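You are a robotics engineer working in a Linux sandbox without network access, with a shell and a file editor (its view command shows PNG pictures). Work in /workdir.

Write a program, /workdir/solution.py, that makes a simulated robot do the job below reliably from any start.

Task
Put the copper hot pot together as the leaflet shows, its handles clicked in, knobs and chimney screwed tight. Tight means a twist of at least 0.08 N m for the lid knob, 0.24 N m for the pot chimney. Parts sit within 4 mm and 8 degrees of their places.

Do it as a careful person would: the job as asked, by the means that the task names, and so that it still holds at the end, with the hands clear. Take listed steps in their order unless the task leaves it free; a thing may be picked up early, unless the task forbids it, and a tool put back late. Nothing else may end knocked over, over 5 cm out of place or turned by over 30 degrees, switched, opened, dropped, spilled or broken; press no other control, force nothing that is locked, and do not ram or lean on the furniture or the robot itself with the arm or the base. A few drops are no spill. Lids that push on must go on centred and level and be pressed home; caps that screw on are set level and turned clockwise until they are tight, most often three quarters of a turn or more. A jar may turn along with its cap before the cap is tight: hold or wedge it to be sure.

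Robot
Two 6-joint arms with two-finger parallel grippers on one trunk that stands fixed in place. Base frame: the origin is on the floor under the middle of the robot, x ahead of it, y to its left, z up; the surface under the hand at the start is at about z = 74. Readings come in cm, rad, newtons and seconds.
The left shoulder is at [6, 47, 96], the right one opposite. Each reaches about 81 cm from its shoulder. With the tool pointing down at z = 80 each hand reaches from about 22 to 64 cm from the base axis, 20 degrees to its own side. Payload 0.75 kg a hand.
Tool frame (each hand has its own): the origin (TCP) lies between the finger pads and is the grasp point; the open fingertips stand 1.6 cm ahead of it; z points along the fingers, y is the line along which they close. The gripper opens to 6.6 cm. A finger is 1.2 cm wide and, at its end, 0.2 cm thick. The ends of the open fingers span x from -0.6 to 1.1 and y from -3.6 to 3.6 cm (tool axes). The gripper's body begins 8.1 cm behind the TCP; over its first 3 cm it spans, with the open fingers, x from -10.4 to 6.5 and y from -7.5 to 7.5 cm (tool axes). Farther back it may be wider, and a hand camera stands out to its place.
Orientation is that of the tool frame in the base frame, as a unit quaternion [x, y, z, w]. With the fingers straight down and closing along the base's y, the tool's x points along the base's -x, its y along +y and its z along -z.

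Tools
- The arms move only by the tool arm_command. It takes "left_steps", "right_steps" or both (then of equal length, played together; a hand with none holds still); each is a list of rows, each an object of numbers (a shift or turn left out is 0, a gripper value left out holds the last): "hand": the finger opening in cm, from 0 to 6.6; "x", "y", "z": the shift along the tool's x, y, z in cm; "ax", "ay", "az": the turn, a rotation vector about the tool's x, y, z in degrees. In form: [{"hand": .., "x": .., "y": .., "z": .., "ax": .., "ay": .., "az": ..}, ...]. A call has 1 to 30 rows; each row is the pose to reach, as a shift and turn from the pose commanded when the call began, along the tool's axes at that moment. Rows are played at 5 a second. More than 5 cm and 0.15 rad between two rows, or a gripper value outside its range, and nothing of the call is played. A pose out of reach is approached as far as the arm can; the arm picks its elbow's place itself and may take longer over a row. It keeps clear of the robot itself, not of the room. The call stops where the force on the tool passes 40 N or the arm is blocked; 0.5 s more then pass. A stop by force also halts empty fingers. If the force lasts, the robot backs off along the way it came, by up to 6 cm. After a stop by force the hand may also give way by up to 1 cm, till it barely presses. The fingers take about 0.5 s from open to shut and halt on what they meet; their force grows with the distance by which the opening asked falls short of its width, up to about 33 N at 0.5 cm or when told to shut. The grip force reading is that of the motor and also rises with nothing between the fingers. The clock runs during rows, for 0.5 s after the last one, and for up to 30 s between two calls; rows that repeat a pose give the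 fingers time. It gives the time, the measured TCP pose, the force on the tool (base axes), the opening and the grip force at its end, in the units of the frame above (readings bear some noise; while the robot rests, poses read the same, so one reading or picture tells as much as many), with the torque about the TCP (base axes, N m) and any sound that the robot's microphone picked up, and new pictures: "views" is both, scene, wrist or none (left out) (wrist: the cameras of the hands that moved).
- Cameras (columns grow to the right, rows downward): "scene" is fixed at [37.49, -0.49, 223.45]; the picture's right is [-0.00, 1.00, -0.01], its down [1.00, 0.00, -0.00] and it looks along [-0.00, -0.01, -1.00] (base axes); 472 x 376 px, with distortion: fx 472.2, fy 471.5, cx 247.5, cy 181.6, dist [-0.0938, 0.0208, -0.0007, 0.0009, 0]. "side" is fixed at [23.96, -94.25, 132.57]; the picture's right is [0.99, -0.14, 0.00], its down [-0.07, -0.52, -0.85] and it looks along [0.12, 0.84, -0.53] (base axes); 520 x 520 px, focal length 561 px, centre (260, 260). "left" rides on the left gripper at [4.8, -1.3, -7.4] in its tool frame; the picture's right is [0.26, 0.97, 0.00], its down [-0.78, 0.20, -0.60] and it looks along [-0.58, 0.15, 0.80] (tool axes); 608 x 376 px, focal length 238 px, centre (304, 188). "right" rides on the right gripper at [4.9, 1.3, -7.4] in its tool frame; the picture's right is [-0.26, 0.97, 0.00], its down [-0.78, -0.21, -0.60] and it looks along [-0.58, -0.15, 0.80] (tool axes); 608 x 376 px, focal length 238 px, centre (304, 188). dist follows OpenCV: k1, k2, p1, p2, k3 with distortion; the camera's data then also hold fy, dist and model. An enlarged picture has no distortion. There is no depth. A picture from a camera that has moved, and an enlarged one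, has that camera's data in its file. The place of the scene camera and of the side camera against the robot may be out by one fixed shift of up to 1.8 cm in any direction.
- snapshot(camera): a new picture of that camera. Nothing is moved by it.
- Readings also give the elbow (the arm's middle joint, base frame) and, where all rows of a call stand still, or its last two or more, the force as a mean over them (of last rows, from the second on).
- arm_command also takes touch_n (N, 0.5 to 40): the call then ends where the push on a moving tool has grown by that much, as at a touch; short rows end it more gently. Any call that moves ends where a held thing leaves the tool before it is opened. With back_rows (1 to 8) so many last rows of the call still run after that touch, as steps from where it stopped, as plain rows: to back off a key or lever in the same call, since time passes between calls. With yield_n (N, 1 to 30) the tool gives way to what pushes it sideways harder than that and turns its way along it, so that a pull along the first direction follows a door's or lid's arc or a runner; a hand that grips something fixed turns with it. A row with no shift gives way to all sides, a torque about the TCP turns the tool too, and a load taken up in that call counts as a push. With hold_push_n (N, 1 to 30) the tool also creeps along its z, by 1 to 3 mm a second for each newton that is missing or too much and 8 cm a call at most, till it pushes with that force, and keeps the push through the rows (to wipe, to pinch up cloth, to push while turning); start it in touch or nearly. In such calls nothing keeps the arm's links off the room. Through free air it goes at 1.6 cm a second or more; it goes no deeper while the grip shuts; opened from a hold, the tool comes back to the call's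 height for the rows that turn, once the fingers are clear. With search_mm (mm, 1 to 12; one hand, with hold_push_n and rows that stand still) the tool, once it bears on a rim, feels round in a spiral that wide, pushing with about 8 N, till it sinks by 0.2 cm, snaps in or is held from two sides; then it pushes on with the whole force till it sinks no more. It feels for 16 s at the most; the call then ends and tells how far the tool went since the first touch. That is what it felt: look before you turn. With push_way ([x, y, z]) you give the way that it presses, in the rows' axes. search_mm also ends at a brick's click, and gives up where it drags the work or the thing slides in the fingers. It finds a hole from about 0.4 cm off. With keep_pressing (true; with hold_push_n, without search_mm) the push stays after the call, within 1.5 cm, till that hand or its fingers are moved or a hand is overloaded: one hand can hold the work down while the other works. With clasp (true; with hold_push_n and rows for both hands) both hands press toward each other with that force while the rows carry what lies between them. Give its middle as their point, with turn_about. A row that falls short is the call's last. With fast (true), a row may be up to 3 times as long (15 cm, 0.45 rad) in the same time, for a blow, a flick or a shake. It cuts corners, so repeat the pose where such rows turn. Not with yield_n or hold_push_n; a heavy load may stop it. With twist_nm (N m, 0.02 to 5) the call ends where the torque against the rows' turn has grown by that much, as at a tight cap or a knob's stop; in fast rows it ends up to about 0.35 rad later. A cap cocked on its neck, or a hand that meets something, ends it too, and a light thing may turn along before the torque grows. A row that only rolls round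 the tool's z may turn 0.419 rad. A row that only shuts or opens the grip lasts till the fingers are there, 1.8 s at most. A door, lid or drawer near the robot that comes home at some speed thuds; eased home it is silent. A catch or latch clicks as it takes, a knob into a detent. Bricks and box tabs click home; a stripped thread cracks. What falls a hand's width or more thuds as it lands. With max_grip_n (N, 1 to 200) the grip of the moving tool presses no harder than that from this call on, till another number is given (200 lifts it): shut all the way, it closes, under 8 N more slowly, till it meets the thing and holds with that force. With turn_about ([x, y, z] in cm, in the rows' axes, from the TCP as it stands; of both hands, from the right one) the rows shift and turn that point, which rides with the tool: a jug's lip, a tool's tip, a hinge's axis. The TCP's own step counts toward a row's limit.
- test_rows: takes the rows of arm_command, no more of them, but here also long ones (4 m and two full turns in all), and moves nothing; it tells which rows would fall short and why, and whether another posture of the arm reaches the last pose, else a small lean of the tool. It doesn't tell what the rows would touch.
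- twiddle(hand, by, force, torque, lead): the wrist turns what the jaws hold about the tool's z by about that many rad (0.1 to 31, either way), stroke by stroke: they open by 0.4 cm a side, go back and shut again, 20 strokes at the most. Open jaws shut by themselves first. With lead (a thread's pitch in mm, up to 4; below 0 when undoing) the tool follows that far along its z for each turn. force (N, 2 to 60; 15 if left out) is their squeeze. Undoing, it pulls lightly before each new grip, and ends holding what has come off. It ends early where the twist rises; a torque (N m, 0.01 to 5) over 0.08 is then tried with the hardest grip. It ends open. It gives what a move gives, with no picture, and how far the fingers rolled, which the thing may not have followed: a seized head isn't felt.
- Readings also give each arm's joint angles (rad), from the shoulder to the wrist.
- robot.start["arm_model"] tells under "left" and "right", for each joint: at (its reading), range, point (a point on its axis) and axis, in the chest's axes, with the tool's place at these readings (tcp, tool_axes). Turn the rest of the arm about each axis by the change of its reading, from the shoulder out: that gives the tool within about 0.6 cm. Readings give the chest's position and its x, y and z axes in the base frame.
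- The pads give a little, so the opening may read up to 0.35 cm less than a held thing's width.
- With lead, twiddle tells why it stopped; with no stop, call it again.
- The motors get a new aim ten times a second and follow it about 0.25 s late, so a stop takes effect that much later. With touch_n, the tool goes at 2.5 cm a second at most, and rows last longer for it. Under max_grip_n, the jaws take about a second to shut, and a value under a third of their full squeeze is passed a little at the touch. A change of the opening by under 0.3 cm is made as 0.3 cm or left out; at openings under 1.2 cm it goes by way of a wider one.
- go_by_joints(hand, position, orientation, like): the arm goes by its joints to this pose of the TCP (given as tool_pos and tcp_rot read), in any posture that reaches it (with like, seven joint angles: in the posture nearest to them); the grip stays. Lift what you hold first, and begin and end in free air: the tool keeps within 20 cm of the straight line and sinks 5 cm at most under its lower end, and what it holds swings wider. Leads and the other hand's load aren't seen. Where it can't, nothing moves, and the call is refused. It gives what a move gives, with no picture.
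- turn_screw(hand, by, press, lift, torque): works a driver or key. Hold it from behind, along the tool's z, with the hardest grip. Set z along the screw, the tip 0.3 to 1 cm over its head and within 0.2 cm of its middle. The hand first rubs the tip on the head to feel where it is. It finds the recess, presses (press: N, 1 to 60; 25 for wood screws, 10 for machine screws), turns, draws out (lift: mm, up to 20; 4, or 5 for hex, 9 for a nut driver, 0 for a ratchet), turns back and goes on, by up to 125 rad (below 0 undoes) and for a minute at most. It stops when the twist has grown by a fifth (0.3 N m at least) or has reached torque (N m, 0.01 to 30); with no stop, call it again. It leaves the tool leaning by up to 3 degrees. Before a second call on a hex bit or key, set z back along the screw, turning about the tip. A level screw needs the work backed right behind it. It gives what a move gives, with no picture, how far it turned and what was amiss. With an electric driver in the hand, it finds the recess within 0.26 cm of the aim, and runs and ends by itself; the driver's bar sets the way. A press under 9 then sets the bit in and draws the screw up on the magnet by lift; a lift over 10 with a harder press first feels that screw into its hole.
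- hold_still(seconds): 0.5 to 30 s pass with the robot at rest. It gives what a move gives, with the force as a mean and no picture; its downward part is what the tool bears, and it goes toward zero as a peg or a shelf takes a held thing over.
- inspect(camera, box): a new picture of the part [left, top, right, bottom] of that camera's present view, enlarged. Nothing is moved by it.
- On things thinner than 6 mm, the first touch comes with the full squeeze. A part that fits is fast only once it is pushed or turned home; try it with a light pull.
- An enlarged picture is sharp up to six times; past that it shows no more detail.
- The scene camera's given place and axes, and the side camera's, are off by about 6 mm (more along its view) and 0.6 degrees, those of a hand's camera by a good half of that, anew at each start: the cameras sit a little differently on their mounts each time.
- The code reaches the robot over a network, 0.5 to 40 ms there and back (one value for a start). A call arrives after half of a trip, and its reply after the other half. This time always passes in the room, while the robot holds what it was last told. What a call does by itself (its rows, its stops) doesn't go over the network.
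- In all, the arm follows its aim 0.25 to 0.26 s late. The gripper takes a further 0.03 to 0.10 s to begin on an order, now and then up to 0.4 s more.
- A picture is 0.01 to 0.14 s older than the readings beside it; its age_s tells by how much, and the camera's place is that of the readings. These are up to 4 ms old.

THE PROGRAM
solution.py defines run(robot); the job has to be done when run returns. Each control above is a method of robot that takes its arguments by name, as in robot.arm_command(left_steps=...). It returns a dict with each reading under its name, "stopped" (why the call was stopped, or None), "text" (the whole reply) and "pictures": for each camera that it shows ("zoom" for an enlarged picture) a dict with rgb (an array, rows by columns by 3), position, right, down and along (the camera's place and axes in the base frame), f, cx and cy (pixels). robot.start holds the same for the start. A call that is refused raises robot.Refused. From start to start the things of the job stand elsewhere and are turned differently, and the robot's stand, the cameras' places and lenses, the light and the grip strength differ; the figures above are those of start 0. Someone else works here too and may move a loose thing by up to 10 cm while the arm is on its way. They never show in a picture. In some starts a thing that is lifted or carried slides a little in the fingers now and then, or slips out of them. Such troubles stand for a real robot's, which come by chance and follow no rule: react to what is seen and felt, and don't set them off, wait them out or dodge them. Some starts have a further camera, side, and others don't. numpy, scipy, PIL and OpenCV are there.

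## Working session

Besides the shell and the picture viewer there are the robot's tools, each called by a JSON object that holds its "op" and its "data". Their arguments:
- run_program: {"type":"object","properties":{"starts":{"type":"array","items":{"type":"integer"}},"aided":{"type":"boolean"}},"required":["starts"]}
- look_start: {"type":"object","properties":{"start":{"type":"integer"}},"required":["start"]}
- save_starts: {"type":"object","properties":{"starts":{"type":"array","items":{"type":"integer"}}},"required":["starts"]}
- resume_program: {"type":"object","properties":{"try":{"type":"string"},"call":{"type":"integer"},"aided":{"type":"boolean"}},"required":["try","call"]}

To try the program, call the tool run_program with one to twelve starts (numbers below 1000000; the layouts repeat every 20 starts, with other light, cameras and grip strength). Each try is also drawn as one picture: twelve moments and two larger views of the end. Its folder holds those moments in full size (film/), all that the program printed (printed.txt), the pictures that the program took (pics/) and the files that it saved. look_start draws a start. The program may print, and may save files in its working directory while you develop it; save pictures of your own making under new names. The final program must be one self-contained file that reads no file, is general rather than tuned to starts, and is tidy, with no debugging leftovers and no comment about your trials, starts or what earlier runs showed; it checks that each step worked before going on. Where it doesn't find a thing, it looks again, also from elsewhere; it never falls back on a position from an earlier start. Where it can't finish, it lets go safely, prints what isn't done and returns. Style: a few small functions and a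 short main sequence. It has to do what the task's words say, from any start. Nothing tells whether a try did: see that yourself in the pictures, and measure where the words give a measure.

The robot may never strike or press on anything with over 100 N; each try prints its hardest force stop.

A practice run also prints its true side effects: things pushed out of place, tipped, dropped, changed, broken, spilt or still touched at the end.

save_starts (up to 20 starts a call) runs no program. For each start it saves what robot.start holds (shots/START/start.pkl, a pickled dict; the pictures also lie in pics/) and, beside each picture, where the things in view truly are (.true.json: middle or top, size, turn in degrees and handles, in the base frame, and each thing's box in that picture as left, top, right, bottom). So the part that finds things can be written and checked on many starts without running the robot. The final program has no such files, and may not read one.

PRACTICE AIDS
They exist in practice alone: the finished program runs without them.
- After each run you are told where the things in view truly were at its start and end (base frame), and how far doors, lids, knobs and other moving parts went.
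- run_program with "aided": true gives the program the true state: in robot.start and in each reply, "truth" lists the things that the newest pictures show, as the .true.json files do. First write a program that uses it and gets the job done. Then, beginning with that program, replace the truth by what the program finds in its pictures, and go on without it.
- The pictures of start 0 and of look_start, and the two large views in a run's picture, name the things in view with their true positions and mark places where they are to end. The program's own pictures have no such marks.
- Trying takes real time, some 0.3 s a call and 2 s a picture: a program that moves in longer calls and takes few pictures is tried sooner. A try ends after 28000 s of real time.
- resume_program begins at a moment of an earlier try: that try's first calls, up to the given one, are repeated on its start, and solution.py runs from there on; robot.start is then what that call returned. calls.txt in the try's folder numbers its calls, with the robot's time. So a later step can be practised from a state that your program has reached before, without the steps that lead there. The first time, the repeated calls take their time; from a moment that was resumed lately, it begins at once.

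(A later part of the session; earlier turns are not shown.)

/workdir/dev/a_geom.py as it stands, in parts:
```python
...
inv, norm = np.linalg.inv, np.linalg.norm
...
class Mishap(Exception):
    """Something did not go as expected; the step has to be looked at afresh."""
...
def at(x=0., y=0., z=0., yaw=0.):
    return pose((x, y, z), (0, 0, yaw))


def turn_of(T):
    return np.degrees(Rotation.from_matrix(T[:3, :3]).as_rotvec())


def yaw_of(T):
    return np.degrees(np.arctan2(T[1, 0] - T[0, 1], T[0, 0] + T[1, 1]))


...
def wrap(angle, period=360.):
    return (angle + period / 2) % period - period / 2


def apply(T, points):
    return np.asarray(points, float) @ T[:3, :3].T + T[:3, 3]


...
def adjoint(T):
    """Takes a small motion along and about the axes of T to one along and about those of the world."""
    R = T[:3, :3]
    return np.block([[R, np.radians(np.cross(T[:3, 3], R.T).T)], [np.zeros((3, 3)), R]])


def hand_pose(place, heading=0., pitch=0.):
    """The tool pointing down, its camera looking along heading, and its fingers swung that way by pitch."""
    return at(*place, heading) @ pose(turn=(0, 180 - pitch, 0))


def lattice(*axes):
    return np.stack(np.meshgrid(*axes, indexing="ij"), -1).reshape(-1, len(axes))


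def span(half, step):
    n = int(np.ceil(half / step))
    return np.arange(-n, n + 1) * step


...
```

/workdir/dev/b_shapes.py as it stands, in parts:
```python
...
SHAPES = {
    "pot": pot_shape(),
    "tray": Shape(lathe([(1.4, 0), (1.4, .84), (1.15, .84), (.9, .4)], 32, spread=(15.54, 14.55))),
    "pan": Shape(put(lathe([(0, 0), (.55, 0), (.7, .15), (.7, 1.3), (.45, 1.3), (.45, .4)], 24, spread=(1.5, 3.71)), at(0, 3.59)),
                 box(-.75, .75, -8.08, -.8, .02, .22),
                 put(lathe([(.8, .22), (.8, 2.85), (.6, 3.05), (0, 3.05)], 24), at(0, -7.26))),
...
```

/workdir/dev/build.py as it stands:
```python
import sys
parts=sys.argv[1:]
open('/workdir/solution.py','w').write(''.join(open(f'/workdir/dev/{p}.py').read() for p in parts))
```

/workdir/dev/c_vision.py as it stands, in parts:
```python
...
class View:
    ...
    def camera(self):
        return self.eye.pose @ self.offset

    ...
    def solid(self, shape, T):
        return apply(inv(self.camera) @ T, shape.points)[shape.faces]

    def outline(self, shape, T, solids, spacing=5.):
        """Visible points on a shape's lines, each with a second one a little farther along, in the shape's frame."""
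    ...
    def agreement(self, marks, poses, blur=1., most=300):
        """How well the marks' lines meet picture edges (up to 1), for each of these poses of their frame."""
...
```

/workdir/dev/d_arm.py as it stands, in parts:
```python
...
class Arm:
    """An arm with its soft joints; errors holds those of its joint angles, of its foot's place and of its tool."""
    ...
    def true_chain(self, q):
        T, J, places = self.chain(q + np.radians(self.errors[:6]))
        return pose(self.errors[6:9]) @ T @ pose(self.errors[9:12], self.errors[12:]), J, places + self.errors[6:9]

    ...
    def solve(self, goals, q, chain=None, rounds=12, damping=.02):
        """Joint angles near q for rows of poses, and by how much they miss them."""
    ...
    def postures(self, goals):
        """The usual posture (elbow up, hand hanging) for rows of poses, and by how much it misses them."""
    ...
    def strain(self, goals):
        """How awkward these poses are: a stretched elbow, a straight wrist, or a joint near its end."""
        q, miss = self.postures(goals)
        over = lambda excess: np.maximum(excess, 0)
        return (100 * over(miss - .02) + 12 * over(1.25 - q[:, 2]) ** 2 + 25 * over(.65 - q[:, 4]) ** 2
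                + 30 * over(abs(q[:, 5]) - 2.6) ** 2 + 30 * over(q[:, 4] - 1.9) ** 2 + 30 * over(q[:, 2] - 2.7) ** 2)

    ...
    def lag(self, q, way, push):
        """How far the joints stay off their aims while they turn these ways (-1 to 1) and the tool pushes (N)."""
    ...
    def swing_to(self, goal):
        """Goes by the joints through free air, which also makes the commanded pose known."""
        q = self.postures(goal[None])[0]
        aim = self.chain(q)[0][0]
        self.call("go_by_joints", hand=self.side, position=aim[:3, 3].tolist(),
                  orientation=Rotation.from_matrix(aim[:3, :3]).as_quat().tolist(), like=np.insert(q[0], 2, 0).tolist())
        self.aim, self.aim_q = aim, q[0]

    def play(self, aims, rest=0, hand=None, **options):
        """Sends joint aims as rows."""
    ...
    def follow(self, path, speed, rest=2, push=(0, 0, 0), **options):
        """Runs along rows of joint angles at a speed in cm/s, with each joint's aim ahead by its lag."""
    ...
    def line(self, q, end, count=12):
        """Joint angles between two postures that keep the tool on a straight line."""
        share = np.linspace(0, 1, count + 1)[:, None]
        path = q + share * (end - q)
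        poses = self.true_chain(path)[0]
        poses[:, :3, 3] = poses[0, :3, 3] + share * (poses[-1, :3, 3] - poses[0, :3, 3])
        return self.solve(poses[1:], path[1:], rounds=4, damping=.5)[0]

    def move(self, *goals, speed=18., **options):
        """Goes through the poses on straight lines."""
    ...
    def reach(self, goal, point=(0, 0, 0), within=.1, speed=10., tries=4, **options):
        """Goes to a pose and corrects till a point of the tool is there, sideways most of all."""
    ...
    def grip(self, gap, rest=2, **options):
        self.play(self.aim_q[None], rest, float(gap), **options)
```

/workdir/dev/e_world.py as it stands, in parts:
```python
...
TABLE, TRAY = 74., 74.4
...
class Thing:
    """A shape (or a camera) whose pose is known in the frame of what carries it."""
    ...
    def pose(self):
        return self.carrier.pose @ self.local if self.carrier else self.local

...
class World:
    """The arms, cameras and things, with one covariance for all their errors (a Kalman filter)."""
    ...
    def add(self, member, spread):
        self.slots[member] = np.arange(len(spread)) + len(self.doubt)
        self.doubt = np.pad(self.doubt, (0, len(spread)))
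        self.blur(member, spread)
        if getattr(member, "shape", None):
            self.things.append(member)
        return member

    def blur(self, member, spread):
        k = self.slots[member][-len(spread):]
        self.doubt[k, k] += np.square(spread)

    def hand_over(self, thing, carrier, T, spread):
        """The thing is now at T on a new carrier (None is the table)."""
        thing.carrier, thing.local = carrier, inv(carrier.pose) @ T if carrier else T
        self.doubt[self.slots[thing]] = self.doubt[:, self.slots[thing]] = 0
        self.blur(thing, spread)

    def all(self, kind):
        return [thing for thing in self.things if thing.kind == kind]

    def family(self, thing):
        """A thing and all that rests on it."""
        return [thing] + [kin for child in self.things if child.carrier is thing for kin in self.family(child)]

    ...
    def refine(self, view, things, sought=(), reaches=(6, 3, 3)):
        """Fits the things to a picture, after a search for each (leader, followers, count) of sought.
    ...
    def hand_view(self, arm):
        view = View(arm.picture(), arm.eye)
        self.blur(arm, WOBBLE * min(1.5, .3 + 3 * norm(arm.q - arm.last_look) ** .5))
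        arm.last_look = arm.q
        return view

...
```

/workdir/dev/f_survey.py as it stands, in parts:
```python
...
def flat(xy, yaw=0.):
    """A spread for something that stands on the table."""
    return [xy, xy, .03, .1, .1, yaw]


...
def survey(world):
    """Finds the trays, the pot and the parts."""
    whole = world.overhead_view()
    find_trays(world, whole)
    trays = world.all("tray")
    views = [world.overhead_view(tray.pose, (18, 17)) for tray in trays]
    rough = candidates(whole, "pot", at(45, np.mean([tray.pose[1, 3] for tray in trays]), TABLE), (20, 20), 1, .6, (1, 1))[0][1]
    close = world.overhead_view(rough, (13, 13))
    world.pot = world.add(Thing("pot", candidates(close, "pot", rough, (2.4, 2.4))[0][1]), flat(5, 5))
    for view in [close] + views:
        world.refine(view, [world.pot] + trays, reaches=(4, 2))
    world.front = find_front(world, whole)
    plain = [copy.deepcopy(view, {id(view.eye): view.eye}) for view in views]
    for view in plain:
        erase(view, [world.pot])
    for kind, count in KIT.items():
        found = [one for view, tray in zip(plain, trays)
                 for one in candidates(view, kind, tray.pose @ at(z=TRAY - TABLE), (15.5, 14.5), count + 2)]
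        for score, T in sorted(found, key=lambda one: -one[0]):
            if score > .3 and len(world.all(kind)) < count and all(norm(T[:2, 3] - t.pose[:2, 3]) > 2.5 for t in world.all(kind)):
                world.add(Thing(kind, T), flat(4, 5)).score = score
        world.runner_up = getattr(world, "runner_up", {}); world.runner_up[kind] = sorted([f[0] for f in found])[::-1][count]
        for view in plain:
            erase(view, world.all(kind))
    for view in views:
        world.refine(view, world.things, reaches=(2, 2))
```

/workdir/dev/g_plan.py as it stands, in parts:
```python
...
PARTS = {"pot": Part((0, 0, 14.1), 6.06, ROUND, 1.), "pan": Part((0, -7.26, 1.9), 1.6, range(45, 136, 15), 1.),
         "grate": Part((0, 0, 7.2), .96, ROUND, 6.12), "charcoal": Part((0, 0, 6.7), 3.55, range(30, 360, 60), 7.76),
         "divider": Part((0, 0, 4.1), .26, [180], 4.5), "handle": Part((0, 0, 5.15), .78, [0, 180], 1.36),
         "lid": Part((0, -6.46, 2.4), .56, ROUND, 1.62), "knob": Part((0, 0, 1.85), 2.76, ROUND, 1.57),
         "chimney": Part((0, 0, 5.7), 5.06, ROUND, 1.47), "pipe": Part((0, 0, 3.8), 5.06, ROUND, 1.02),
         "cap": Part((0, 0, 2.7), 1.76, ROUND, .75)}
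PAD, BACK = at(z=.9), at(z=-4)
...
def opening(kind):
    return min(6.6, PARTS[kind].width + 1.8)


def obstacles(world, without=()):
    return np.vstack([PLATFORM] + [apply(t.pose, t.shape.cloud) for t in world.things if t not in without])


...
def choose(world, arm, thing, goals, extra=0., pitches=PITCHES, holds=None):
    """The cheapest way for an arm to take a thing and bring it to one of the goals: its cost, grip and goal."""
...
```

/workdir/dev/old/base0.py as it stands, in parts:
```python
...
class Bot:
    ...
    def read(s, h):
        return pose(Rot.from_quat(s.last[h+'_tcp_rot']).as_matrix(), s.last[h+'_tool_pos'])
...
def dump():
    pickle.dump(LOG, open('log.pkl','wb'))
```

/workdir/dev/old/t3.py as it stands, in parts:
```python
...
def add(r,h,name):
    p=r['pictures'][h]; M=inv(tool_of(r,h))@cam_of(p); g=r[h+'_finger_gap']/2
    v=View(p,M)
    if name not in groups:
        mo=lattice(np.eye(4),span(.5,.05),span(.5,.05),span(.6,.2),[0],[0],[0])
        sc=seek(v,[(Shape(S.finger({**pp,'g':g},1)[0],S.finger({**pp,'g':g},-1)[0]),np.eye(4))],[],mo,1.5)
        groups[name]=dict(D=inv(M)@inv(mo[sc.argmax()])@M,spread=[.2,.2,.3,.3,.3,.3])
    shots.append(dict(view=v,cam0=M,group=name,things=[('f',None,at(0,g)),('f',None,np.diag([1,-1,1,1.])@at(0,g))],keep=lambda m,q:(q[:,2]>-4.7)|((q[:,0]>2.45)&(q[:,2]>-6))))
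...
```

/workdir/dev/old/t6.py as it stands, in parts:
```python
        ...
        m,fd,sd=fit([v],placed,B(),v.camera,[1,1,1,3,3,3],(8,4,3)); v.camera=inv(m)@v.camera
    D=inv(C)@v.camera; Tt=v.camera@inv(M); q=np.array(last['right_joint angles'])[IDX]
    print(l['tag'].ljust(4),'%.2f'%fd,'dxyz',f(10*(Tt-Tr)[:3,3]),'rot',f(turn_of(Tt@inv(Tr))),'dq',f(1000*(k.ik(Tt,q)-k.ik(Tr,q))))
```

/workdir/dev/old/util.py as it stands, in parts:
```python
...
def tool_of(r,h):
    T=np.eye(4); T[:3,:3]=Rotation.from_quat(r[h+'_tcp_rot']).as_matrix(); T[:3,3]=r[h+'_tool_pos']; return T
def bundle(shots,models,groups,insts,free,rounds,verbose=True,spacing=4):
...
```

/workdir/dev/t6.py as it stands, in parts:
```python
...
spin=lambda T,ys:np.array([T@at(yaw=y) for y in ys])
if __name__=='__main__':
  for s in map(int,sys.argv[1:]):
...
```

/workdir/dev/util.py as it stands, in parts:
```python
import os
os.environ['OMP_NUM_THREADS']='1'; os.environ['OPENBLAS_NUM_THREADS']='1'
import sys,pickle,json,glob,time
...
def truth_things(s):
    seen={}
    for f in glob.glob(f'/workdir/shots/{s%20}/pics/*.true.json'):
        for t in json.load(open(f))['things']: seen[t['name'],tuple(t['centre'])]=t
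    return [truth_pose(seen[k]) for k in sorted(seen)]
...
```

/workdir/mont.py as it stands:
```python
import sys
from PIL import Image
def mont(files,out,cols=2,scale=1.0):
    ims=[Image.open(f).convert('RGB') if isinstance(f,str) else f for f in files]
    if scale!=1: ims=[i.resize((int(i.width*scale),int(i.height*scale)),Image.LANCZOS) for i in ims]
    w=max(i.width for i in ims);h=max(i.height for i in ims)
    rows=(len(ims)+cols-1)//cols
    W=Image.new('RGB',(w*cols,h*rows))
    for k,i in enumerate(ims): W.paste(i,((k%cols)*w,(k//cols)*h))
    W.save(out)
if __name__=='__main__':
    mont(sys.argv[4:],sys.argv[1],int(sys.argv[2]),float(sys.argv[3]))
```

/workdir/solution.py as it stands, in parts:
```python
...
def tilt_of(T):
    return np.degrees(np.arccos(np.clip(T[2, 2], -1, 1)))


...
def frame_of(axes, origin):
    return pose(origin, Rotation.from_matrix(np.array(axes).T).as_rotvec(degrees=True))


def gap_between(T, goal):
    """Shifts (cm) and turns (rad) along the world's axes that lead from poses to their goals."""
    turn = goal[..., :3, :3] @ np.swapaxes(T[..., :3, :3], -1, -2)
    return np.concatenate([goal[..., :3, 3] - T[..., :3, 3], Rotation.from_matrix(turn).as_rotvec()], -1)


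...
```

```bash
cd /workdir
python3 - <<'E'
import pickle
s=pickle.load(open('/workdir/shots/0/start.pkl','rb'))
print(s['arm_model']['left']['range'])
E
python3 - <<'E'
s=open('/workdir/dev/e_world.py').read()
s=s.replace('''    def blur(self, member, spread):
        k = self.slots[member][-len(spread):]
        self.doubt[k, k] += np.square(spread)

    def hand_over(self, thing, carrier, T, spread):
        """The thing is now at T on a new carrier (None is the table)."""
        thing.carrier, thing.local = carrier, inv(carrier.pose) @ T if carrier else T
        self.doubt[self.slots[thing]] = self.doubt[:, self.slots[thing]] = 0
        self.blur(thing, spread)
''','''    def blur(self, member, spread, frame=None):
        """Adds doubt along and about a member's own axes, or those of a frame."""
        k, root = self.slots[member][-len(spread):], np.diag(spread)
        if frame is not None:
            root = adjoint(inv(member.pose) @ frame) @ root
        self.doubt[np.ix_(k, k)] += root @ root.T

    def hand_over(self, thing, carrier, T, spread, frame=None):
        """The thing is now at T on a new carrier (None is the table)."""
        thing.carrier, thing.local = carrier, inv(carrier.pose) @ T if carrier else T
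        self.doubt[self.slots[thing]] = self.doubt[:, self.slots[thing]] = 0
        self.blur(thing, spread, frame)

    def flip(self, thing):
        """A thing turns out to stand half a turn round."""
        k, signs = self.slots[thing], np.array([-1, -1, 1, -1, -1, 1])
        thing.local = thing.local @ at(yaw=180)
        self.doubt[k] *= signs[:, None]
        self.doubt[:, k] *= signs
''')
open('/workdir/dev/e_world.py','w').write(s)
s=open('/workdir/dev/f_survey.py').read()
s=s.replace("world.add(Thing(kind, T), flat(4, 5)).score = score","world.add(Thing(kind, T), flat(4, 5))")
s=''.join(l for l in s.splitlines(True) if 'runner_up' not in l)
open('/workdir/dev/f_survey.py','w').write(s)
E
cat >> dev/g_plan.py <<'E'


def hand_points(gap):
    """Points on the fingertips and on the underside of the gripper and its camera."""
    return np.vstack([lattice([-.6, 1.1], [-gap / 2, gap / 2], [1.6]), lattice([-2, 2.4], [-gap / 2 - 2, gap / 2 + 2], [-3]),
                      lattice(np.linspace(-10.4, 6.5, 7), np.linspace(-7.5, 7.5, 7), [-8.1]), lattice([3, 7], [-2, 2], [-6])])


def skyline(cloud):
    """A function that gives the greatest height within about 2 cm of places."""
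    cell = lambda places: tuple(np.clip(np.round(places[..., :2] + (0, 100)), 0, 199).astype(int).T)
    top = np.full((200, 200), TRAY)
    np.maximum.at(top, cell(cloud), cloud[:, 2])
    top = cv2.dilate(top, cv2.getStructuringElement(cv2.MORPH_ELLIPSE, (5, 5)))
    return lambda places: top[cell(places)].T


def way_over(world, arm, goal, margin=1.3):
    """Joint angles that take the tool, with what it holds, over everything between it and a pose."""
    load = world.family(arm)[1:]
    points = np.vstack([hand_points(arm.gap if load else 6.6)] + [apply(inv(arm.pose) @ t.pose, t.shape.cloud) for t in load])
    end, miss = arm.postures(goal[None])
    if miss[0] > 1:
        raise Mishap(f"a place is out of the {arm.side} arm's reach")
    path = np.vstack([arm.q, arm.line(arm.q, end[0], 30)])
    poses = arm.true_chain(path)[0]
    swept = points @ poses[:, :3, :3].transpose(0, 2, 1) + poses[:, None, :3, 3]
    level = poses[:, 2, 3] + np.maximum((skyline(obstacles(world, load))(swept) + margin - swept[..., 2]).max(1), 0)
    level = np.minimum(np.maximum.accumulate(level), np.maximum.accumulate(level[::-1])[::-1])
    poses[:, 2, 3] = (level - .7 * norm(poses[:, None, :2, 3] - poses[:, :2, 3], axis=2)).max(1)
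    path = arm.solve(poses, path, rounds=6, damping=.3)[0]
    return np.vstack([arm.line(arm.q, path[0], 4), path[1:], arm.line(path[-1], end[0], 4)])
E
cat > dev/h_moves.py <<'E'


# ---------------------------------------------------------------- taking, carrying and letting go

IN_GRIP = (.08, .03, .08, .5, .7, .5)


def look(world, arm, *sought):
    """Fits all things to a new picture of a hand's camera, with a search for the sought ones."""
    view = world.hand_view(arm)
    return world.refine(view, world.things, [(thing, world.family(thing), 1500) for thing in sought])


def travel(world, arm, goal, speed=20., **options):
    if arm.aim is None:
        arm.swing_to(arm.pose)
    arm.follow(way_over(world, arm, goal), speed, **options)


def park(world, arm):
    """Takes a hand back over the robot's stand, out of the way and out of the scene camera's sight."""
    side = np.sign(arm.shoulder[1])
    goal = hand_pose((11, 27 * side, 105), -90 * side)
    if norm(arm.pose[:3, 3] - goal[:3, 3]) > 5:
        travel(world, arm, goal, 30., rest=0, hand=6.6)


def take(world, arm, thing, hold):
    """Grips a thing."""
    part = PARTS[thing.kind]
    travel(world, arm, thing.pose @ hold @ BACK, hand=6.6)
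    if look(world, arm, thing).get(thing, 0) < .15:
        raise Mishap(f"the {thing.kind} is not where it was")
    arm.reach(thing.pose @ hold @ at(z=-2.2), within=.2, tries=2)
    look(world, arm)
    arm.reach(thing.pose @ hold @ at(z=-2.2), within=.15, tries=2, hand=opening(thing.kind))
    if arm.reach(thing.pose @ hold, speed=4., within=.12, tries=3) > .35:
        raise Mishap(f"the fingers do not get round the {thing.kind}")
    arm.grip(0, rest=5)
    if not -.45 < arm.gap - part.width < .3:
        raise Mishap(f"the fingers closed to {arm.gap:.2f} cm on the {thing.kind}")
    off = inv(arm.pose) @ thing.pose @ hold
    centred = pose(off[:3, 3] * (1, 0, 1), turn_of(off) * (0, 1, 0))
    world.hand_over(thing, arm, arm.pose @ centred @ inv(hold), IN_GRIP, arm.pose)


def let_go(world, arm, thing, carrier, T):
    """Opens the fingers and draws them back; the thing is then at T."""
    arm.play((arm.q - arm.lag(arm.q[None], 0, (0, 0, 0))[0])[None], 1)
    arm.grip(min(6.6, PARTS[thing.kind].width + 1), rest=3)
    arm.load = 0.
    world.hand_over(thing, carrier, T, (.15, .15, .1, .7, .7, 1.5))
    arm.move(arm.pose @ BACK, speed=8.)
    arm.grip(6.6)


def tool_for(thing, T):
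    """The tool's pose that brings a held thing to T."""
    return T @ inv(thing.local)


def upright(T, z):
    return at(*T[:2, 3], z, yaw_of(T))


def put_down(world, arm, thing, goal):
    arm.reach(tool_for(thing, goal @ at(z=.5)), within=.25, tries=2)
    arm.move(tool_for(thing, goal @ at(z=-.2)), speed=2.)
    let_go(world, arm, thing, None, upright(thing.pose, goal[2, 3]))
    look(world, arm, thing)


# ---------------------------------------------------------------- first looks

def calibrate(world, arm):
    """Learns how a hand and its camera really stand, from its fingers and from the tray on its side."""
    tray = min(world.all("tray"), key=lambda t: abs(t.pose[1, 3] - arm.shoulder[1]))
    travel(world, arm, hand_pose((tray.pose[0, 3] - 14, tray.pose[1, 3], 96)), hand=6.6)
    view = world.hand_view(arm)
    world.refine(view, [arm.fingers], [(arm.fingers, [arm.fingers], 600)], (6, 4, 3))
    world.refine(view, world.things, [(tray, world.things, 5000)])
    travel(world, arm, hand_pose((tray.pose[0, 3] - 4, tray.pose[1, 3], 93), 90 * np.sign(arm.shoulder[1])))
    world.refine(world.hand_view(arm), [arm.fingers] + world.things, [(tray, world.things, 1500)])


def find_door(world):
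    """From above the pot looks the same both ways round; a look under its bowl tells where the door is."""
    pot = world.pot
    tries = [(arm, turn, pot.pose @ at(yaw=turn) @ hand_pose((0, -20, 14), 90)) for arm in world.arms for turn in (0, 180)]
    arm, turn, goal = min(tries, key=lambda one: one[0].strain(one[2][None])[0])
    park(world, world.left if arm is world.right else world.right)
    travel(world, arm, goal)
    if turn:
        world.flip(pot)
    view = world.hand_view(arm)
    if world.refine(view, world.things, [(pot, [pot], 3000)]).get(pot, 0) < .2:
        raise Mishap("the pot is not where it was")
    marks = view.outline(pot.shape, pot.pose, [view.solid(pot.shape, pot.pose)], 1.)
    rails = marks[(marks[:, 0, 2] < 1.2) & (abs(marks[:, 0, 0]) < 2.7) & (abs(marks[:, 1, 1] - marks[:, 0, 1]) > .049)]
    if view.agreement(rails, np.array([pot.pose @ at(yaw=yaw) for yaw in span(2, .5)])).max() < 0:
        world.flip(pot)


# ---------------------------------------------------------------- the pot's place

def work_place(world):
    """A place between the trays, near the table's front, that both arms reach."""
    rims = np.vstack([apply(tray.pose, tray.shape.cloud) for tray in world.all("tray")])
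    places = lattice([max(world.front + 9.5, 31.5)], span(20, .25), [TABLE])
    room = norm(places[:, None, :2] - rims[:, :2], axis=2).min(1)
    left, right = [norm(places[:, :2] - arm.shoulder[:2], axis=1) for arm in world.arms]
    return places[np.argmin(abs(left - right - 8) + 20 * np.maximum(12.6 - room, 0))]


def move_pot(world, yaw):
    """Brings the pot to the work place and turns it to a yaw, in as many grips as that takes."""
    pot, place = world.pot, work_place(world)
    for _ in range(4):
        if norm(pot.pose[:2, 3] - place[:2]) < 1.5 and abs(wrap(yaw_of(pot.pose) - yaw)) < 6:
            return
        short = np.arange(-180, 180, 15)
        goals = np.array([at(*place, yaw + one) for one in short])
        plans = {arm: choose(world, arm, pot, goals, 4 * (short != 0) + abs(short) / 45) for arm in world.arms}
        arm = min(plans, key=lambda arm: plans[arm][0])
        _, hold, goal = plans[arm]
        park(world, world.left if arm is world.right else world.right)
        take(world, arm, pot, hold)
        level = pot.pose[2, 3]
        for _ in range(3):
            arm.move(tool_for(pot, upright(pot.pose, level + 1.5)), speed=3.)
            arm.load += 6 * (level + 1.5 - pot.pose[2, 3])
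            mark('lift', load=arm.load, z=pot.pose[2, 3] - level)
            look(world, arm)
        arm.move(tool_for(pot, goal @ at(z=1.5)), speed=8.)
        put_down(world, arm, pot, goal)
E
cat > dev/z_main.py <<'E'


def run(robot):
    world = World(robot)
    for arm in world.arms:
        side = np.sign(arm.shoulder[1])
        arm.swing_to(hand_pose((11, 27 * side, 105), -90 * side))
    survey(world)
    for thing in world.things:
        world.blur(thing, flat(.08, .7))
    for arm in world.arms:
        calibrate(world, arm)
    find_door(world)
    checkpoint(world, 'door')
    move_pot(world, 185)
    checkpoint(world, 'pot')
    move_pot(world, 40)
E
cat > dev/hooks.py <<'E'


# ================================================================ DEV HOOKS
import pickle as _pk, time as _tm, traceback as _tb, sys as _sys, io as _io
np.set_printoptions(precision=2, suppress=True, linewidth=170)
cv2.setNumThreads(1)
LOG = []
NCALL = [0]
def mark(tag, **k):
    LOG.append(dict(name='mark', tag=tag, n=NCALL[0], **k))
class Spy:
    def __init__(s, robot):
        s._r = robot; s.start = robot.start; s.Refused = robot.Refused; s.last = robot.start
        LOG.append(dict(name='start', tag='', reply=_pack(robot.start), n=0))
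    def __getattr__(s, name):
        def f(**k):
            who = []; fr = _sys._getframe(1)
            while fr and fr.f_code.co_name != 'run':
                who.append(fr.f_code.co_name); fr = fr.f_back
            r = getattr(s._r, name)(**k); NCALL[0] += 1; s.last = r
            LOG.append(dict(name=name, tag='', args=k, reply=_pack(r), n=NCALL[0], wall=_tm.time(), cpu=_tm.process_time(), who=who[::-1]))
            return r
        return f
def _pack(r):
    r = dict(r)
    if r.get('pictures'):
        r['pictures'] = {c: {**p, 'rgb': None} for c, p in r['pictures'].items()}
    return r
class _P(_pk.Pickler):
    def persistent_id(s, o):
        if isinstance(o, Spy): return 'robot'
        if isinstance(o, type) and o.__name__ in ('World', 'Arm', 'Thing', 'Shape'): return 'class ' + o.__name__
        if isinstance(o, Shape):
            for k, v in SHAPES.items():
                if v is o: return 'shape ' + k
            return 'none'
def _dumps(world):
    b = _io.BytesIO(); _P(b).dump(world); return b.getvalue()
def _loads(data, robot):
    class U(_pk.Unpickler):
        def persistent_load(s, k):
            return robot if k == 'robot' else None if k == 'none' else globals()[k[6:]] if k[:5] == 'class' else SHAPES[k[6:]]
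    return U(_io.BytesIO(data)).load()
def checkpoint(world, name):
    mark('checkpoint', label=name)
    open(f'world_{name}.pkl', 'wb').write(_pk.dumps((_dumps(world), world.robot.start['pictures']['scene'] if not hasattr(world, '_scene') else world._scene, NCALL[0])))
def restore(robot, path):
    data, scene, n = _pk.load(open(path, 'rb')); world = _loads(data, robot); world._scene = scene; NCALL[0] = n
    robot.start = dict(robot.start); robot.start['pictures'] = {**(robot.start.get('pictures') or {}), 'scene': scene}
    return world
_refine = World.refine
def _logged_refine(world, view, things, sought=(), reaches=(6, 3, 3)):
    before = [t.pose for t in world.things]; arms = [a.pose for a in world.arms]
    out = _refine(world, view, things, sought, reaches)
    mark('refine', camera=view.camera, side=getattr(view.eye.carrier, 'side', 'scene'), before=before, arms0=arms, arms=[a.pose for a in world.arms], gaps=[a.gap for a in world.arms],
         things=[(t.kind, t.pose, getattr(t.carrier, 'side', getattr(t.carrier, 'kind', None)), out.get(t)) for t in world.things], sought=[s[0].kind for s in sought],
         fingers=[v for t, v in out.items() if t.kind == 'fingers'])
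    return out
World.refine = _logged_refine
_follow = Arm.follow
def _logged_follow(arm, path, speed, *a, **k):
    goal = arm.true_chain(path[-1])[0][0]; start = arm.pose
    try:
        return _follow(arm, path, speed, *a, **k)
    finally:
        mark('follow', side=arm.side, start=start, goal=goal, got=arm.pose, q=arm.q, want=path[-1], load=arm.load)
Arm.follow = _logged_follow
_run = run
def run(robot):
    try:
        _run(Spy(robot))
    except BaseException:
        print(_tb.format_exc()[-700:])
    finally:
        _pk.dump(LOG, open('log.pkl', 'wb'))
E
cat > dev/b.sh <<'E'
cd /workdir; python3 dev/build.py $(cd dev; ls [a-o]_*.py | sed 's/.py$//') ${1:-z_main} hooks && python3 -c "import solution"
E
sed -i 's/\[a-g\]_\*/[a-o]_*/' dev/util.py; bash dev/b.sh; grep -n "def family" -A3 dev/e_world.py
```

```text
[[-3.05433, 3.05433], [-1.81514, 1.22173], [0.0, 0.0], [0.03491, 3.10669], [-3.05433, 3.05433], [-1.8326, 2.19911], [-3.05433, 3.05433]]
70:    def family(self, thing):
71-        """A thing and all that rests on it."""
72-        return [thing] + [kin for child in self.things if child.carrier is thing for kin in self.family(child)]
73-
```

```bash
cd /workdir; cat > dev/fake.py <<'E'
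"""Kinematic smoke test: python3 dev/fake.py 0 1 2 (uses solution.py as built, no vision, no contact)."""
import os
os.environ['OMP_NUM_THREADS']='1'; os.environ['OPENBLAS_NUM_THREADS']='1'
import pickle,sys,time,numpy as np
sys.path[:0]=['/workdir','/workdir/dev']
import solution as S
import util as U
class Fake:
    class Refused(Exception): pass
    def __init__(s,n):
        s.n=n; s.start=pickle.load(open(f'/workdir/shots/{n}/start.pkl','rb')); s.A={h:S.Arm(s,h) for h in('left','right')}; s.r=dict(s.start); s.t=0; s.worst={}; s.calls=0
    def put(s,h,T):
        a=s.A[h]; q,m=a.solve(T[None],a.q); a.q=q[0]; a.aim=T
        if m[0]>.05 or (abs(q[0,3:])>3.05).any() or q[0,4]>2.19: print('  LIMIT',h,q[0],m)
        s.r[h+'_tool_pos']=T[:3,3]; s.r[h+'_tcp_rot']=S.Rotation.from_matrix(T[:3,:3]).as_quat(); s.r[h+'_joint angles']=np.insert(q[0],2,0)
    def go_by_joints(s,hand,position,orientation,like):
        s.A[hand].q=np.array(like)[S.JOINTS]; s.put(hand,S.frame_of(S.Rotation.from_quat(orientation).as_matrix().T,position)); s.t+=2; return dict(s.r)
    def arm_command(s,**k):
        s.calls+=1
        for h in s.A:
            T0=P=s.A[h].aim
            for r in k.get(h+'_steps',[]):
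                T=T0@S.pose([r.get(a,0) for a in 'xyz'],[r.get('a'+a,0) for a in 'xyz']); g=S.gap_between(P,T); P=T; s.t+=.2
                assert S.norm(g[:3])<5 and (S.norm(g[3:])<.15 or S.norm(g[:3])<1e-6 and S.norm(g[3:])<.419),g
                s.put(h,T)
                if 'hand' in r:
                    w=s.world; near=min([t for t in w.things if t.kind in S.PARTS],key=lambda t:S.norm(S.apply(t.pose,S.PARTS[t.kind].point)-T[:3,3]))
                    s.r[h+'_finger_gap']=r['hand'] if r['hand']>0 else S.PARTS[near.kind].width
        s.t+=.5
        return dict(s.r)
    def twiddle(s,**k): return dict(s.r,text='the twist rose')
def survey(w):
    o=pickle.load(open(f'/tmp/world{w.robot._r.n}.pkl','rb')); tt=U.truth_things(w.robot._r.n); w.robot._r.world=w; w.front=o.front
    for t in o.things:
        T=t.pose; c=[T for n,T in tt if n==t.kind]
        if t.kind in('pot','divider'): T=S.at(*T[:3,3],S.yaw_of(min(c,key=lambda C:S.norm(C[:2,3]-T[:2,3]))))
        w.add(S.Thing(t.kind,S.upright(T,S.TABLE if t.kind in('pot','tray') else S.TRAY)),S.flat(.1,1))
    w.pot=w.all('pot')[0]
class V:
    def __getattr__(s,k): return lambda *a,**k: np.ones((9,2,3))
if __name__=='__main__':
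    import __main__; __main__.World,__main__.Thing,__main__.Arm,__main__.Shape=S.World,S.Thing,S.Arm,S.Shape
    S.survey=survey; S.World.refine=lambda w,v,things,*a,**k:{t:1. for t in things}; S.World.hand_view=lambda w,a:V()
    S.Arm.lag=lambda a,q,way,push:0*q; S.checkpoint=lambda *a:None; S.cut_corner=lambda *a:1.
    import builtins
    U.World,U.Thing,U.Arm,U.Shape
    sys.modules['builtins'].__dict__.update(World=S.World,Thing=S.Thing,Arm=S.Arm,Shape=S.Shape)
    sys.modules['util'].__dict__.update(World=S.World,Thing=S.Thing,Arm=S.Arm,Shape=S.Shape)
    _take,_choose=S.take,S.choose
    def take(w,a,t,hold,*r,**k):
        print(f'{a.side[0]}:{t.kind[:3]}/%.0f'%(180-S.tilt_of(hold)),end=' '); return _take(w,a,t,hold,*r,**k)
    S.take=take
    for n in map(int,sys.argv[1:]):
        f=Fake(n); t0=time.time(); print(n,end=' '); S.LOG.clear(); S._run(S.Spy(f)); print('t %.0f calls %d cpu %.0f'%(f.t,f.calls,time.time()-t0),flush=True)
E
python3 dev/fake.py 0 2 4 8 10 13 16 19
```

```text
0 r:pot/8 r:pot/0 t 75 calls 36 cpu 2
2 r:pot/8 r:pot/0 t 75 calls 36 cpu 1
4 r:pot/16 r:pot/0 t 75 calls 36 cpu 2
8 l:pot/16 r:pot/8 t 76 calls 37 cpu 2
10 l:pot/38 r:pot/8 t 78 calls 37 cpu 2
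13 l:pot/24 r:pot/8 t 77 calls 37 cpu 1
16 r:pot/38 r:pot/15 t 76 calls 37 cpu 2
19 l:pot/16 r:pot/15 t 81 calls 38 cpu 1
```

{"op": "run_program", "data": {"starts": [0,3,10,16], "aided": true}}

```text
start 0: the program ran to its end; ended at 70 s after 29 calls; force stops 1, the hardest at 40 N; side effects: hotpot base is still touched; picture: runs/011_start0/film.png
truly, at the start (base frame, cm): copper hot pot middle [44.5, -8.0, 81.2], turned -90.0 degrees; ash pan middle [27.5, 16.5, 76.0], turned -180.0 degrees; fire grate middle [34.2, -31.0, 78.5], turned -93.0 degrees; charcoal stick middle [33.8, -40.0, 78.1], turned -93.0 degrees; broth divider middle [31.1, -52.0, 76.9], turned -93.0 degrees; broth divider middle [35.1, -52.2, 76.9], turned -93.0 degrees; broth divider middle [39.1, -52.4, 76.9], turned -93.0 degrees; broth divider middle [43.1, -52.6, 76.9], turned -93.0 degrees; half lid middle [37.5, 17.5, 75.9], turned -90.0 degrees; half lid middle [50.3, 17.5, 75.9], turned -90.0 degrees; draught pipe middle [55.6, -33.1, 76.9], turned -93.0 degrees; damper cap middle [52.1, -42.9, 76.1], turned -93.0 degrees; loop handle middle [42.0, 34.5, 77.3], turned -90.0 degrees; loop handle middle [51.0, 34.5, 77.3], turned -90.0 degrees; lid knob middle [27.0, 34.5, 75.7], turned -90.0 degrees; lid knob middle [33.0, 34.5, 75.7], turned -90.0 degrees
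truly, at the end (base frame, cm): copper hot pot middle [43.9, -8.6, 81.2], turned -90.0 degrees; ash pan middle [27.5, 16.5, 76.0], turned -180.0 degrees; fire grate middle [34.2, -31.0, 78.5], turned -93.0 degrees; charcoal stick middle [33.8, -40.0, 78.1], turned -93.0 degrees; broth divider middle [31.1, -52.0, 76.9], turned -93.0 degrees; broth divider middle [35.1, -52.2, 76.9], turned -93.0 degrees; broth divider middle [39.1, -52.4, 76.9], turned -93.0 degrees; broth divider middle [43.1, -52.6, 76.9], turned -93.0 degrees; half lid middle [37.5, 17.5, 75.9], turned -90.0 degrees; half lid middle [50.3, 17.5, 75.9], turned -90.0 degrees; draught pipe middle [55.6, -33.1, 76.9], turned -93.0 degrees; damper cap middle [52.1, -42.9, 76.1], turned -93.0 degrees; loop handle middle [42.0, 34.5, 77.3], turned -90.0 degrees; loop handle middle [51.0, 34.5, 77.3], turned -90.0 degrees; lid knob middle [27.0, 34.5, 75.7], turned -90.0 degrees; lid knob middle [33.0, 34.5, 75.7], turned -90.0 degrees

           ~~~~~~~~~~~^^^^^^^^^^^^^^^^^^^^^^^^^^^^^^^^^^^
  File "solution.py", line 1113, in _logged_follow
    return _follow(arm, path, speed, *a, **k)
  File "solution.py", line 501, in follow
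    return self.play(np.array([np.interp(times, rows, a) for a in aims.T]).T, rest, **options)
           ~~~~~~~~~^^^^^^^^^^^^^^^^^^^^^^^^^^^^^^^^^^^^^^^^^^^^^^^^^^^^^^^^^^^^^^^^^^^^^^^^^^
  File "solution.py", line 490, in play
    raise Mishap(f"the {self.side} arm stopped: {reply['stopped']}")
<run_path>.Mishap: the right arm stopped: stopped in row 4 (right hand): the force on the tool passed its limit at 40 N (the readings are from after the stop); the commanded pose is now the measured one

start 3: the program ran to its end; ended at 72 s after 32 calls; force stops 1, the hardest at 40 N; side effects: hotpot base is still touched; picture: runs/011_start3/film.png
truly, at the start (base frame, cm): copper hot pot middle [49.5, -3.0, 81.2], turned -90.0 degrees; ash pan middle [32.5, 21.5, 76.0], turned -180.0 degrees; fire grate middle [37.7, -25.1, 78.5], turned -100.0 degrees; charcoal stick middle [36.2, -33.9, 78.1], turned -100.0 degrees; broth divider middle [32.3, -45.6, 76.9], turned -100.0 degrees; broth divider middle [36.2, -46.2, 76.9], turned -100.0 degrees; broth divider middle [40.1, -46.9, 76.9], turned -100.0 degrees; broth divider middle [44.1, -47.6, 76.9], turned -100.0 degrees; half lid middle [42.4, 22.5, 75.9], turned -90.0 degrees; half lid middle [55.2, 22.5, 75.9], turned -90.0 degrees; draught pipe middle [58.8, -29.6, 76.9], turned -100.0 degrees; damper cap middle [54.2, -39.0, 76.1], turned -100.0 degrees; loop handle middle [47.0, 39.5, 77.3], turned -90.0 degrees; loop handle middle [56.0, 39.5, 77.3], turned -90.0 degrees; lid knob middle [32.0, 39.5, 75.7], turned -90.0 degrees; lid knob middle [38.0, 39.5, 75.7], turned -90.0 degrees
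truly, at the end (base frame, cm): copper hot pot middle [48.5, -3.7, 81.2], turned -100.0 degrees; ash pan middle [32.5, 21.5, 76.0], turned -180.0 degrees; fire grate middle [37.7, -25.1, 78.5], turned -100.0 degrees; charcoal stick middle [36.2, -33.9, 78.1], turned -100.0 degrees; broth divider middle [32.3, -45.6, 76.9], turned -100.0 degrees; broth divider middle [36.2, -46.2, 76.9], turned -100.0 degrees; broth divider middle [40.1, -46.9, 76.9], turned -100.0 degrees; broth divider middle [44.1, -47.6, 76.9], turned -100.0 degrees; half lid middle [42.4, 22.5, 75.9], turned -90.0 degrees; half lid middle [55.2, 22.5, 75.9], turned -90.0 degrees; draught pipe middle [58.8, -29.6, 76.9], turned -100.0 degrees; damper cap middle [54.2, -39.0, 76.1], turned -100.0 degrees; loop handle middle [47.0, 39.5, 77.3], turned -90.0 degrees; loop handle middle [56.0, 39.5, 77.3], turned -90.0 degrees; lid knob middle [32.0, 39.5, 75.7], turned -90.0 degrees; lid knob middle [38.0, 39.5, 75.7], turned -90.0 degrees

           ~~~~~~~~~~~^^^^^^^^^^^^^^^^^^^^^^^^^^^^^^^^^^^
  File "solution.py", line 1113, in _logged_follow
    return _follow(arm, path, speed, *a, **k)
  File "solution.py", line 501, in follow
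    return self.play(np.array([np.interp(times, rows, a) for a in aims.T]).T, rest, **options)
           ~~~~~~~~~^^^^^^^^^^^^^^^^^^^^^^^^^^^^^^^^^^^^^^^^^^^^^^^^^^^^^^^^^^^^^^^^^^^^^^^^^^
  File "solution.py", line 490, in play
    raise Mishap(f"the {self.side} arm stopped: {reply['stopped']}")
<run_path>.Mishap: the right arm stopped: stopped in row 4 (right hand): the force on the tool passed its limit at 40 N (the readings are from after the stop); the commanded pose is now the measured one

start 10: the program ran to its end; ended at 74 s after 32 calls; force stops 1, the hardest at 40 N; side effects: hotpot base is still touched; picture: runs/011_start10/film.png
truly, at the start (base frame, cm): copper hot pot middle [52.7, 2.3, 81.2], turned -172.0 degrees; ash pan middle [32.5, 26.5, 76.0], turned -180.0 degrees; fire grate middle [37.6, -21.8, 78.5], turned -90.0 degrees; charcoal stick middle [37.7, -30.8, 78.1], turned -90.0 degrees; broth divider middle [35.8, -43.0, 76.9], turned -90.0 degrees; broth divider middle [39.8, -42.9, 76.9], turned -90.0 degrees; broth divider middle [43.8, -42.9, 76.9], turned -90.0 degrees; broth divider middle [47.8, -42.9, 76.9], turned -90.0 degrees; half lid middle [42.4, 27.5, 75.9], turned -90.0 degrees; half lid middle [55.2, 27.5, 75.9], turned -90.0 degrees; draught pipe middle [59.1, -22.7, 76.9], turned -90.0 degrees; damper cap middle [56.2, -32.7, 76.1], turned -90.0 degrees; loop handle middle [47.0, 44.5, 77.3], turned -90.0 degrees; loop handle middle [56.0, 44.5, 77.3], turned -90.0 degrees; lid knob middle [32.0, 44.5, 75.7], turned -90.0 degrees; lid knob middle [38.0, 44.5, 75.7], turned -90.0 degrees
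truly, at the end (base frame, cm): copper hot pot middle [50.6, 0.6, 81.2], turned -172.0 degrees; ash pan middle [32.5, 26.5, 76.0], turned -180.0 degrees; fire grate middle [37.6, -21.8, 78.5], turned -90.0 degrees; charcoal stick middle [37.7, -30.8, 78.1], turned -90.0 degrees; broth divider middle [35.8, -43.0, 76.9], turned -90.0 degrees; broth divider middle [39.8, -42.9, 76.9], turned -90.0 degrees; broth divider middle [43.8, -42.9, 76.9], turned -90.0 degrees; broth divider middle [47.8, -42.9, 76.9], turned -90.0 degrees; half lid middle [42.4, 27.5, 75.9], turned -90.0 degrees; half lid middle [55.2, 27.5, 75.9], turned -90.0 degrees; draught pipe middle [59.1, -22.7, 76.9], turned -90.0 degrees; damper cap middle [56.2, -32.7, 76.1], turned -90.0 degrees; loop handle middle [47.0, 44.5, 77.3], turned -90.0 degrees; loop handle middle [56.0, 44.5, 77.3], turned -90.0 degrees; lid knob middle [32.0, 44.5, 75.7], turned -90.0 degrees; lid knob middle [38.0, 44.5, 75.7], turned -90.0 degrees
s)
           ~~~~~~~~~~~^^^^^^^^^^^^^^^^^^^^^^^^^^^^^^^^^^^
  File "solution.py", line 1113, in _logged_follow
    return _follow(arm, path, speed, *a, **k)
  File "solution.py", line 501, in follow
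    return self.play(np.array([np.interp(times, rows, a) for a in aims.T]).T, rest, **options)
           ~~~~~~~~~^^^^^^^^^^^^^^^^^^^^^^^^^^^^^^^^^^^^^^^^^^^^^^^^^^^^^^^^^^^^^^^^^^^^^^^^^^
  File "solution.py", line 490, in play
    raise Mishap(f"the {self.side} arm stopped: {reply['stopped']}")
<run_path>.Mishap: the left arm stopped: stopped in row 4 (left hand): the force on the tool passed its limit at 40 N (the readings are from after the stop); the commanded pose is now the measured one

start 16: the program ran to its end; ended at 72 s after 31 calls; force stops 0; side effects: none; picture: runs/011_start16/film.png
truly, at the start (base frame, cm): copper hot pot middle [54.5, -3.0, 81.2], turned -90.0 degrees; ash pan middle [36.5, 20.4, 76.0], turned 5.0 degrees; fire grate middle [38.6, -23.2, 78.5], turned -87.0 degrees; charcoal stick middle [39.0, -32.2, 78.1], turned -87.0 degrees; broth divider middle [37.6, -44.4, 76.9], turned -87.0 degrees; broth divider middle [41.6, -44.2, 76.9], turned -87.0 degrees; broth divider middle [45.6, -44.0, 76.9], turned -87.0 degrees; broth divider middle [49.6, -43.8, 76.9], turned -87.0 degrees; half lid middle [45.8, 23.4, 75.9], turned -89.0 degrees; half lid middle [58.6, 23.5, 75.9], turned -89.0 degrees; draught pipe middle [60.1, -23.2, 76.9], turned -87.0 degrees; damper cap middle [57.6, -33.3, 76.1], turned -87.0 degrees; loop handle middle [50.2, 40.4, 77.3], turned -89.0 degrees; loop handle middle [59.2, 40.5, 77.3], turned -89.0 degrees; lid knob middle [35.1, 40.2, 75.7], turned -89.0 degrees; lid knob middle [41.1, 40.3, 75.7], turned -89.0 degrees
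truly, at the end (base frame, cm): copper hot pot middle [52.9, -2.3, 81.2], turned -107.0 degrees; ash pan middle [36.5, 20.4, 76.0], turned 5.0 degrees; fire grate middle [38.6, -23.2, 78.5], turned -87.0 degrees; charcoal stick middle [39.0, -32.2, 78.1], turned -87.0 degrees; broth divider middle [37.6, -44.4, 76.9], turned -87.0 degrees; broth divider middle [41.6, -44.2, 76.9], turned -87.0 degrees; broth divider middle [45.6, -44.0, 76.9], turned -87.0 degrees; broth divider middle [49.6, -43.8, 76.9], turned -87.0 degrees; half lid middle [45.8, 23.4, 75.9], turned -89.0 degrees; half lid middle [58.6, 23.5, 75.9], turned -89.0 degrees; draught pipe middle [60.1, -23.2, 76.9], turned -87.0 degrees; damper cap middle [57.6, -33.3, 76.1], turned -87.0 degrees; loop handle middle [50.2, 40.4, 77.3], turned -89.0 degrees; loop handle middle [59.2, 40.5, 77.3], turned -89.0 degrees; lid knob middle [35.1, 40.2, 75.7], turned -89.0 degrees; lid knob middle [41.1, 40.3, 75.7], turned -89.0 degrees
    return self.follow(np.vstack(path), speed, **options)
           ~~~~~~~~~~~^^^^^^^^^^^^^^^^^^^^^^^^^^^^^^^^^^^
  File "solution.py", line 1113, in _logged_follow
    return _follow(arm, path, speed, *a, **k)
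  File "solution.py", line 501, in follow
    return self.play(np.array([np.interp(times, rows, a) for a in aims.T]).T, rest, **options)
           ~~~~~~~~~^^^^^^^^^^^^^^^^^^^^^^^^^^^^^^^^^^^^^^^^^^^^^^^^^^^^^^^^^^^^^^^^^^^^^^^^^^
  File "solution.py", line 490, in play
    raise Mishap(f"the {self.side} arm stopped: {reply['stopped']}")
<run_path>.Mishap: the right arm stopped: stopped in row 5 (right hand): the held thing left the tool; the commanded pose is now the measured one
```

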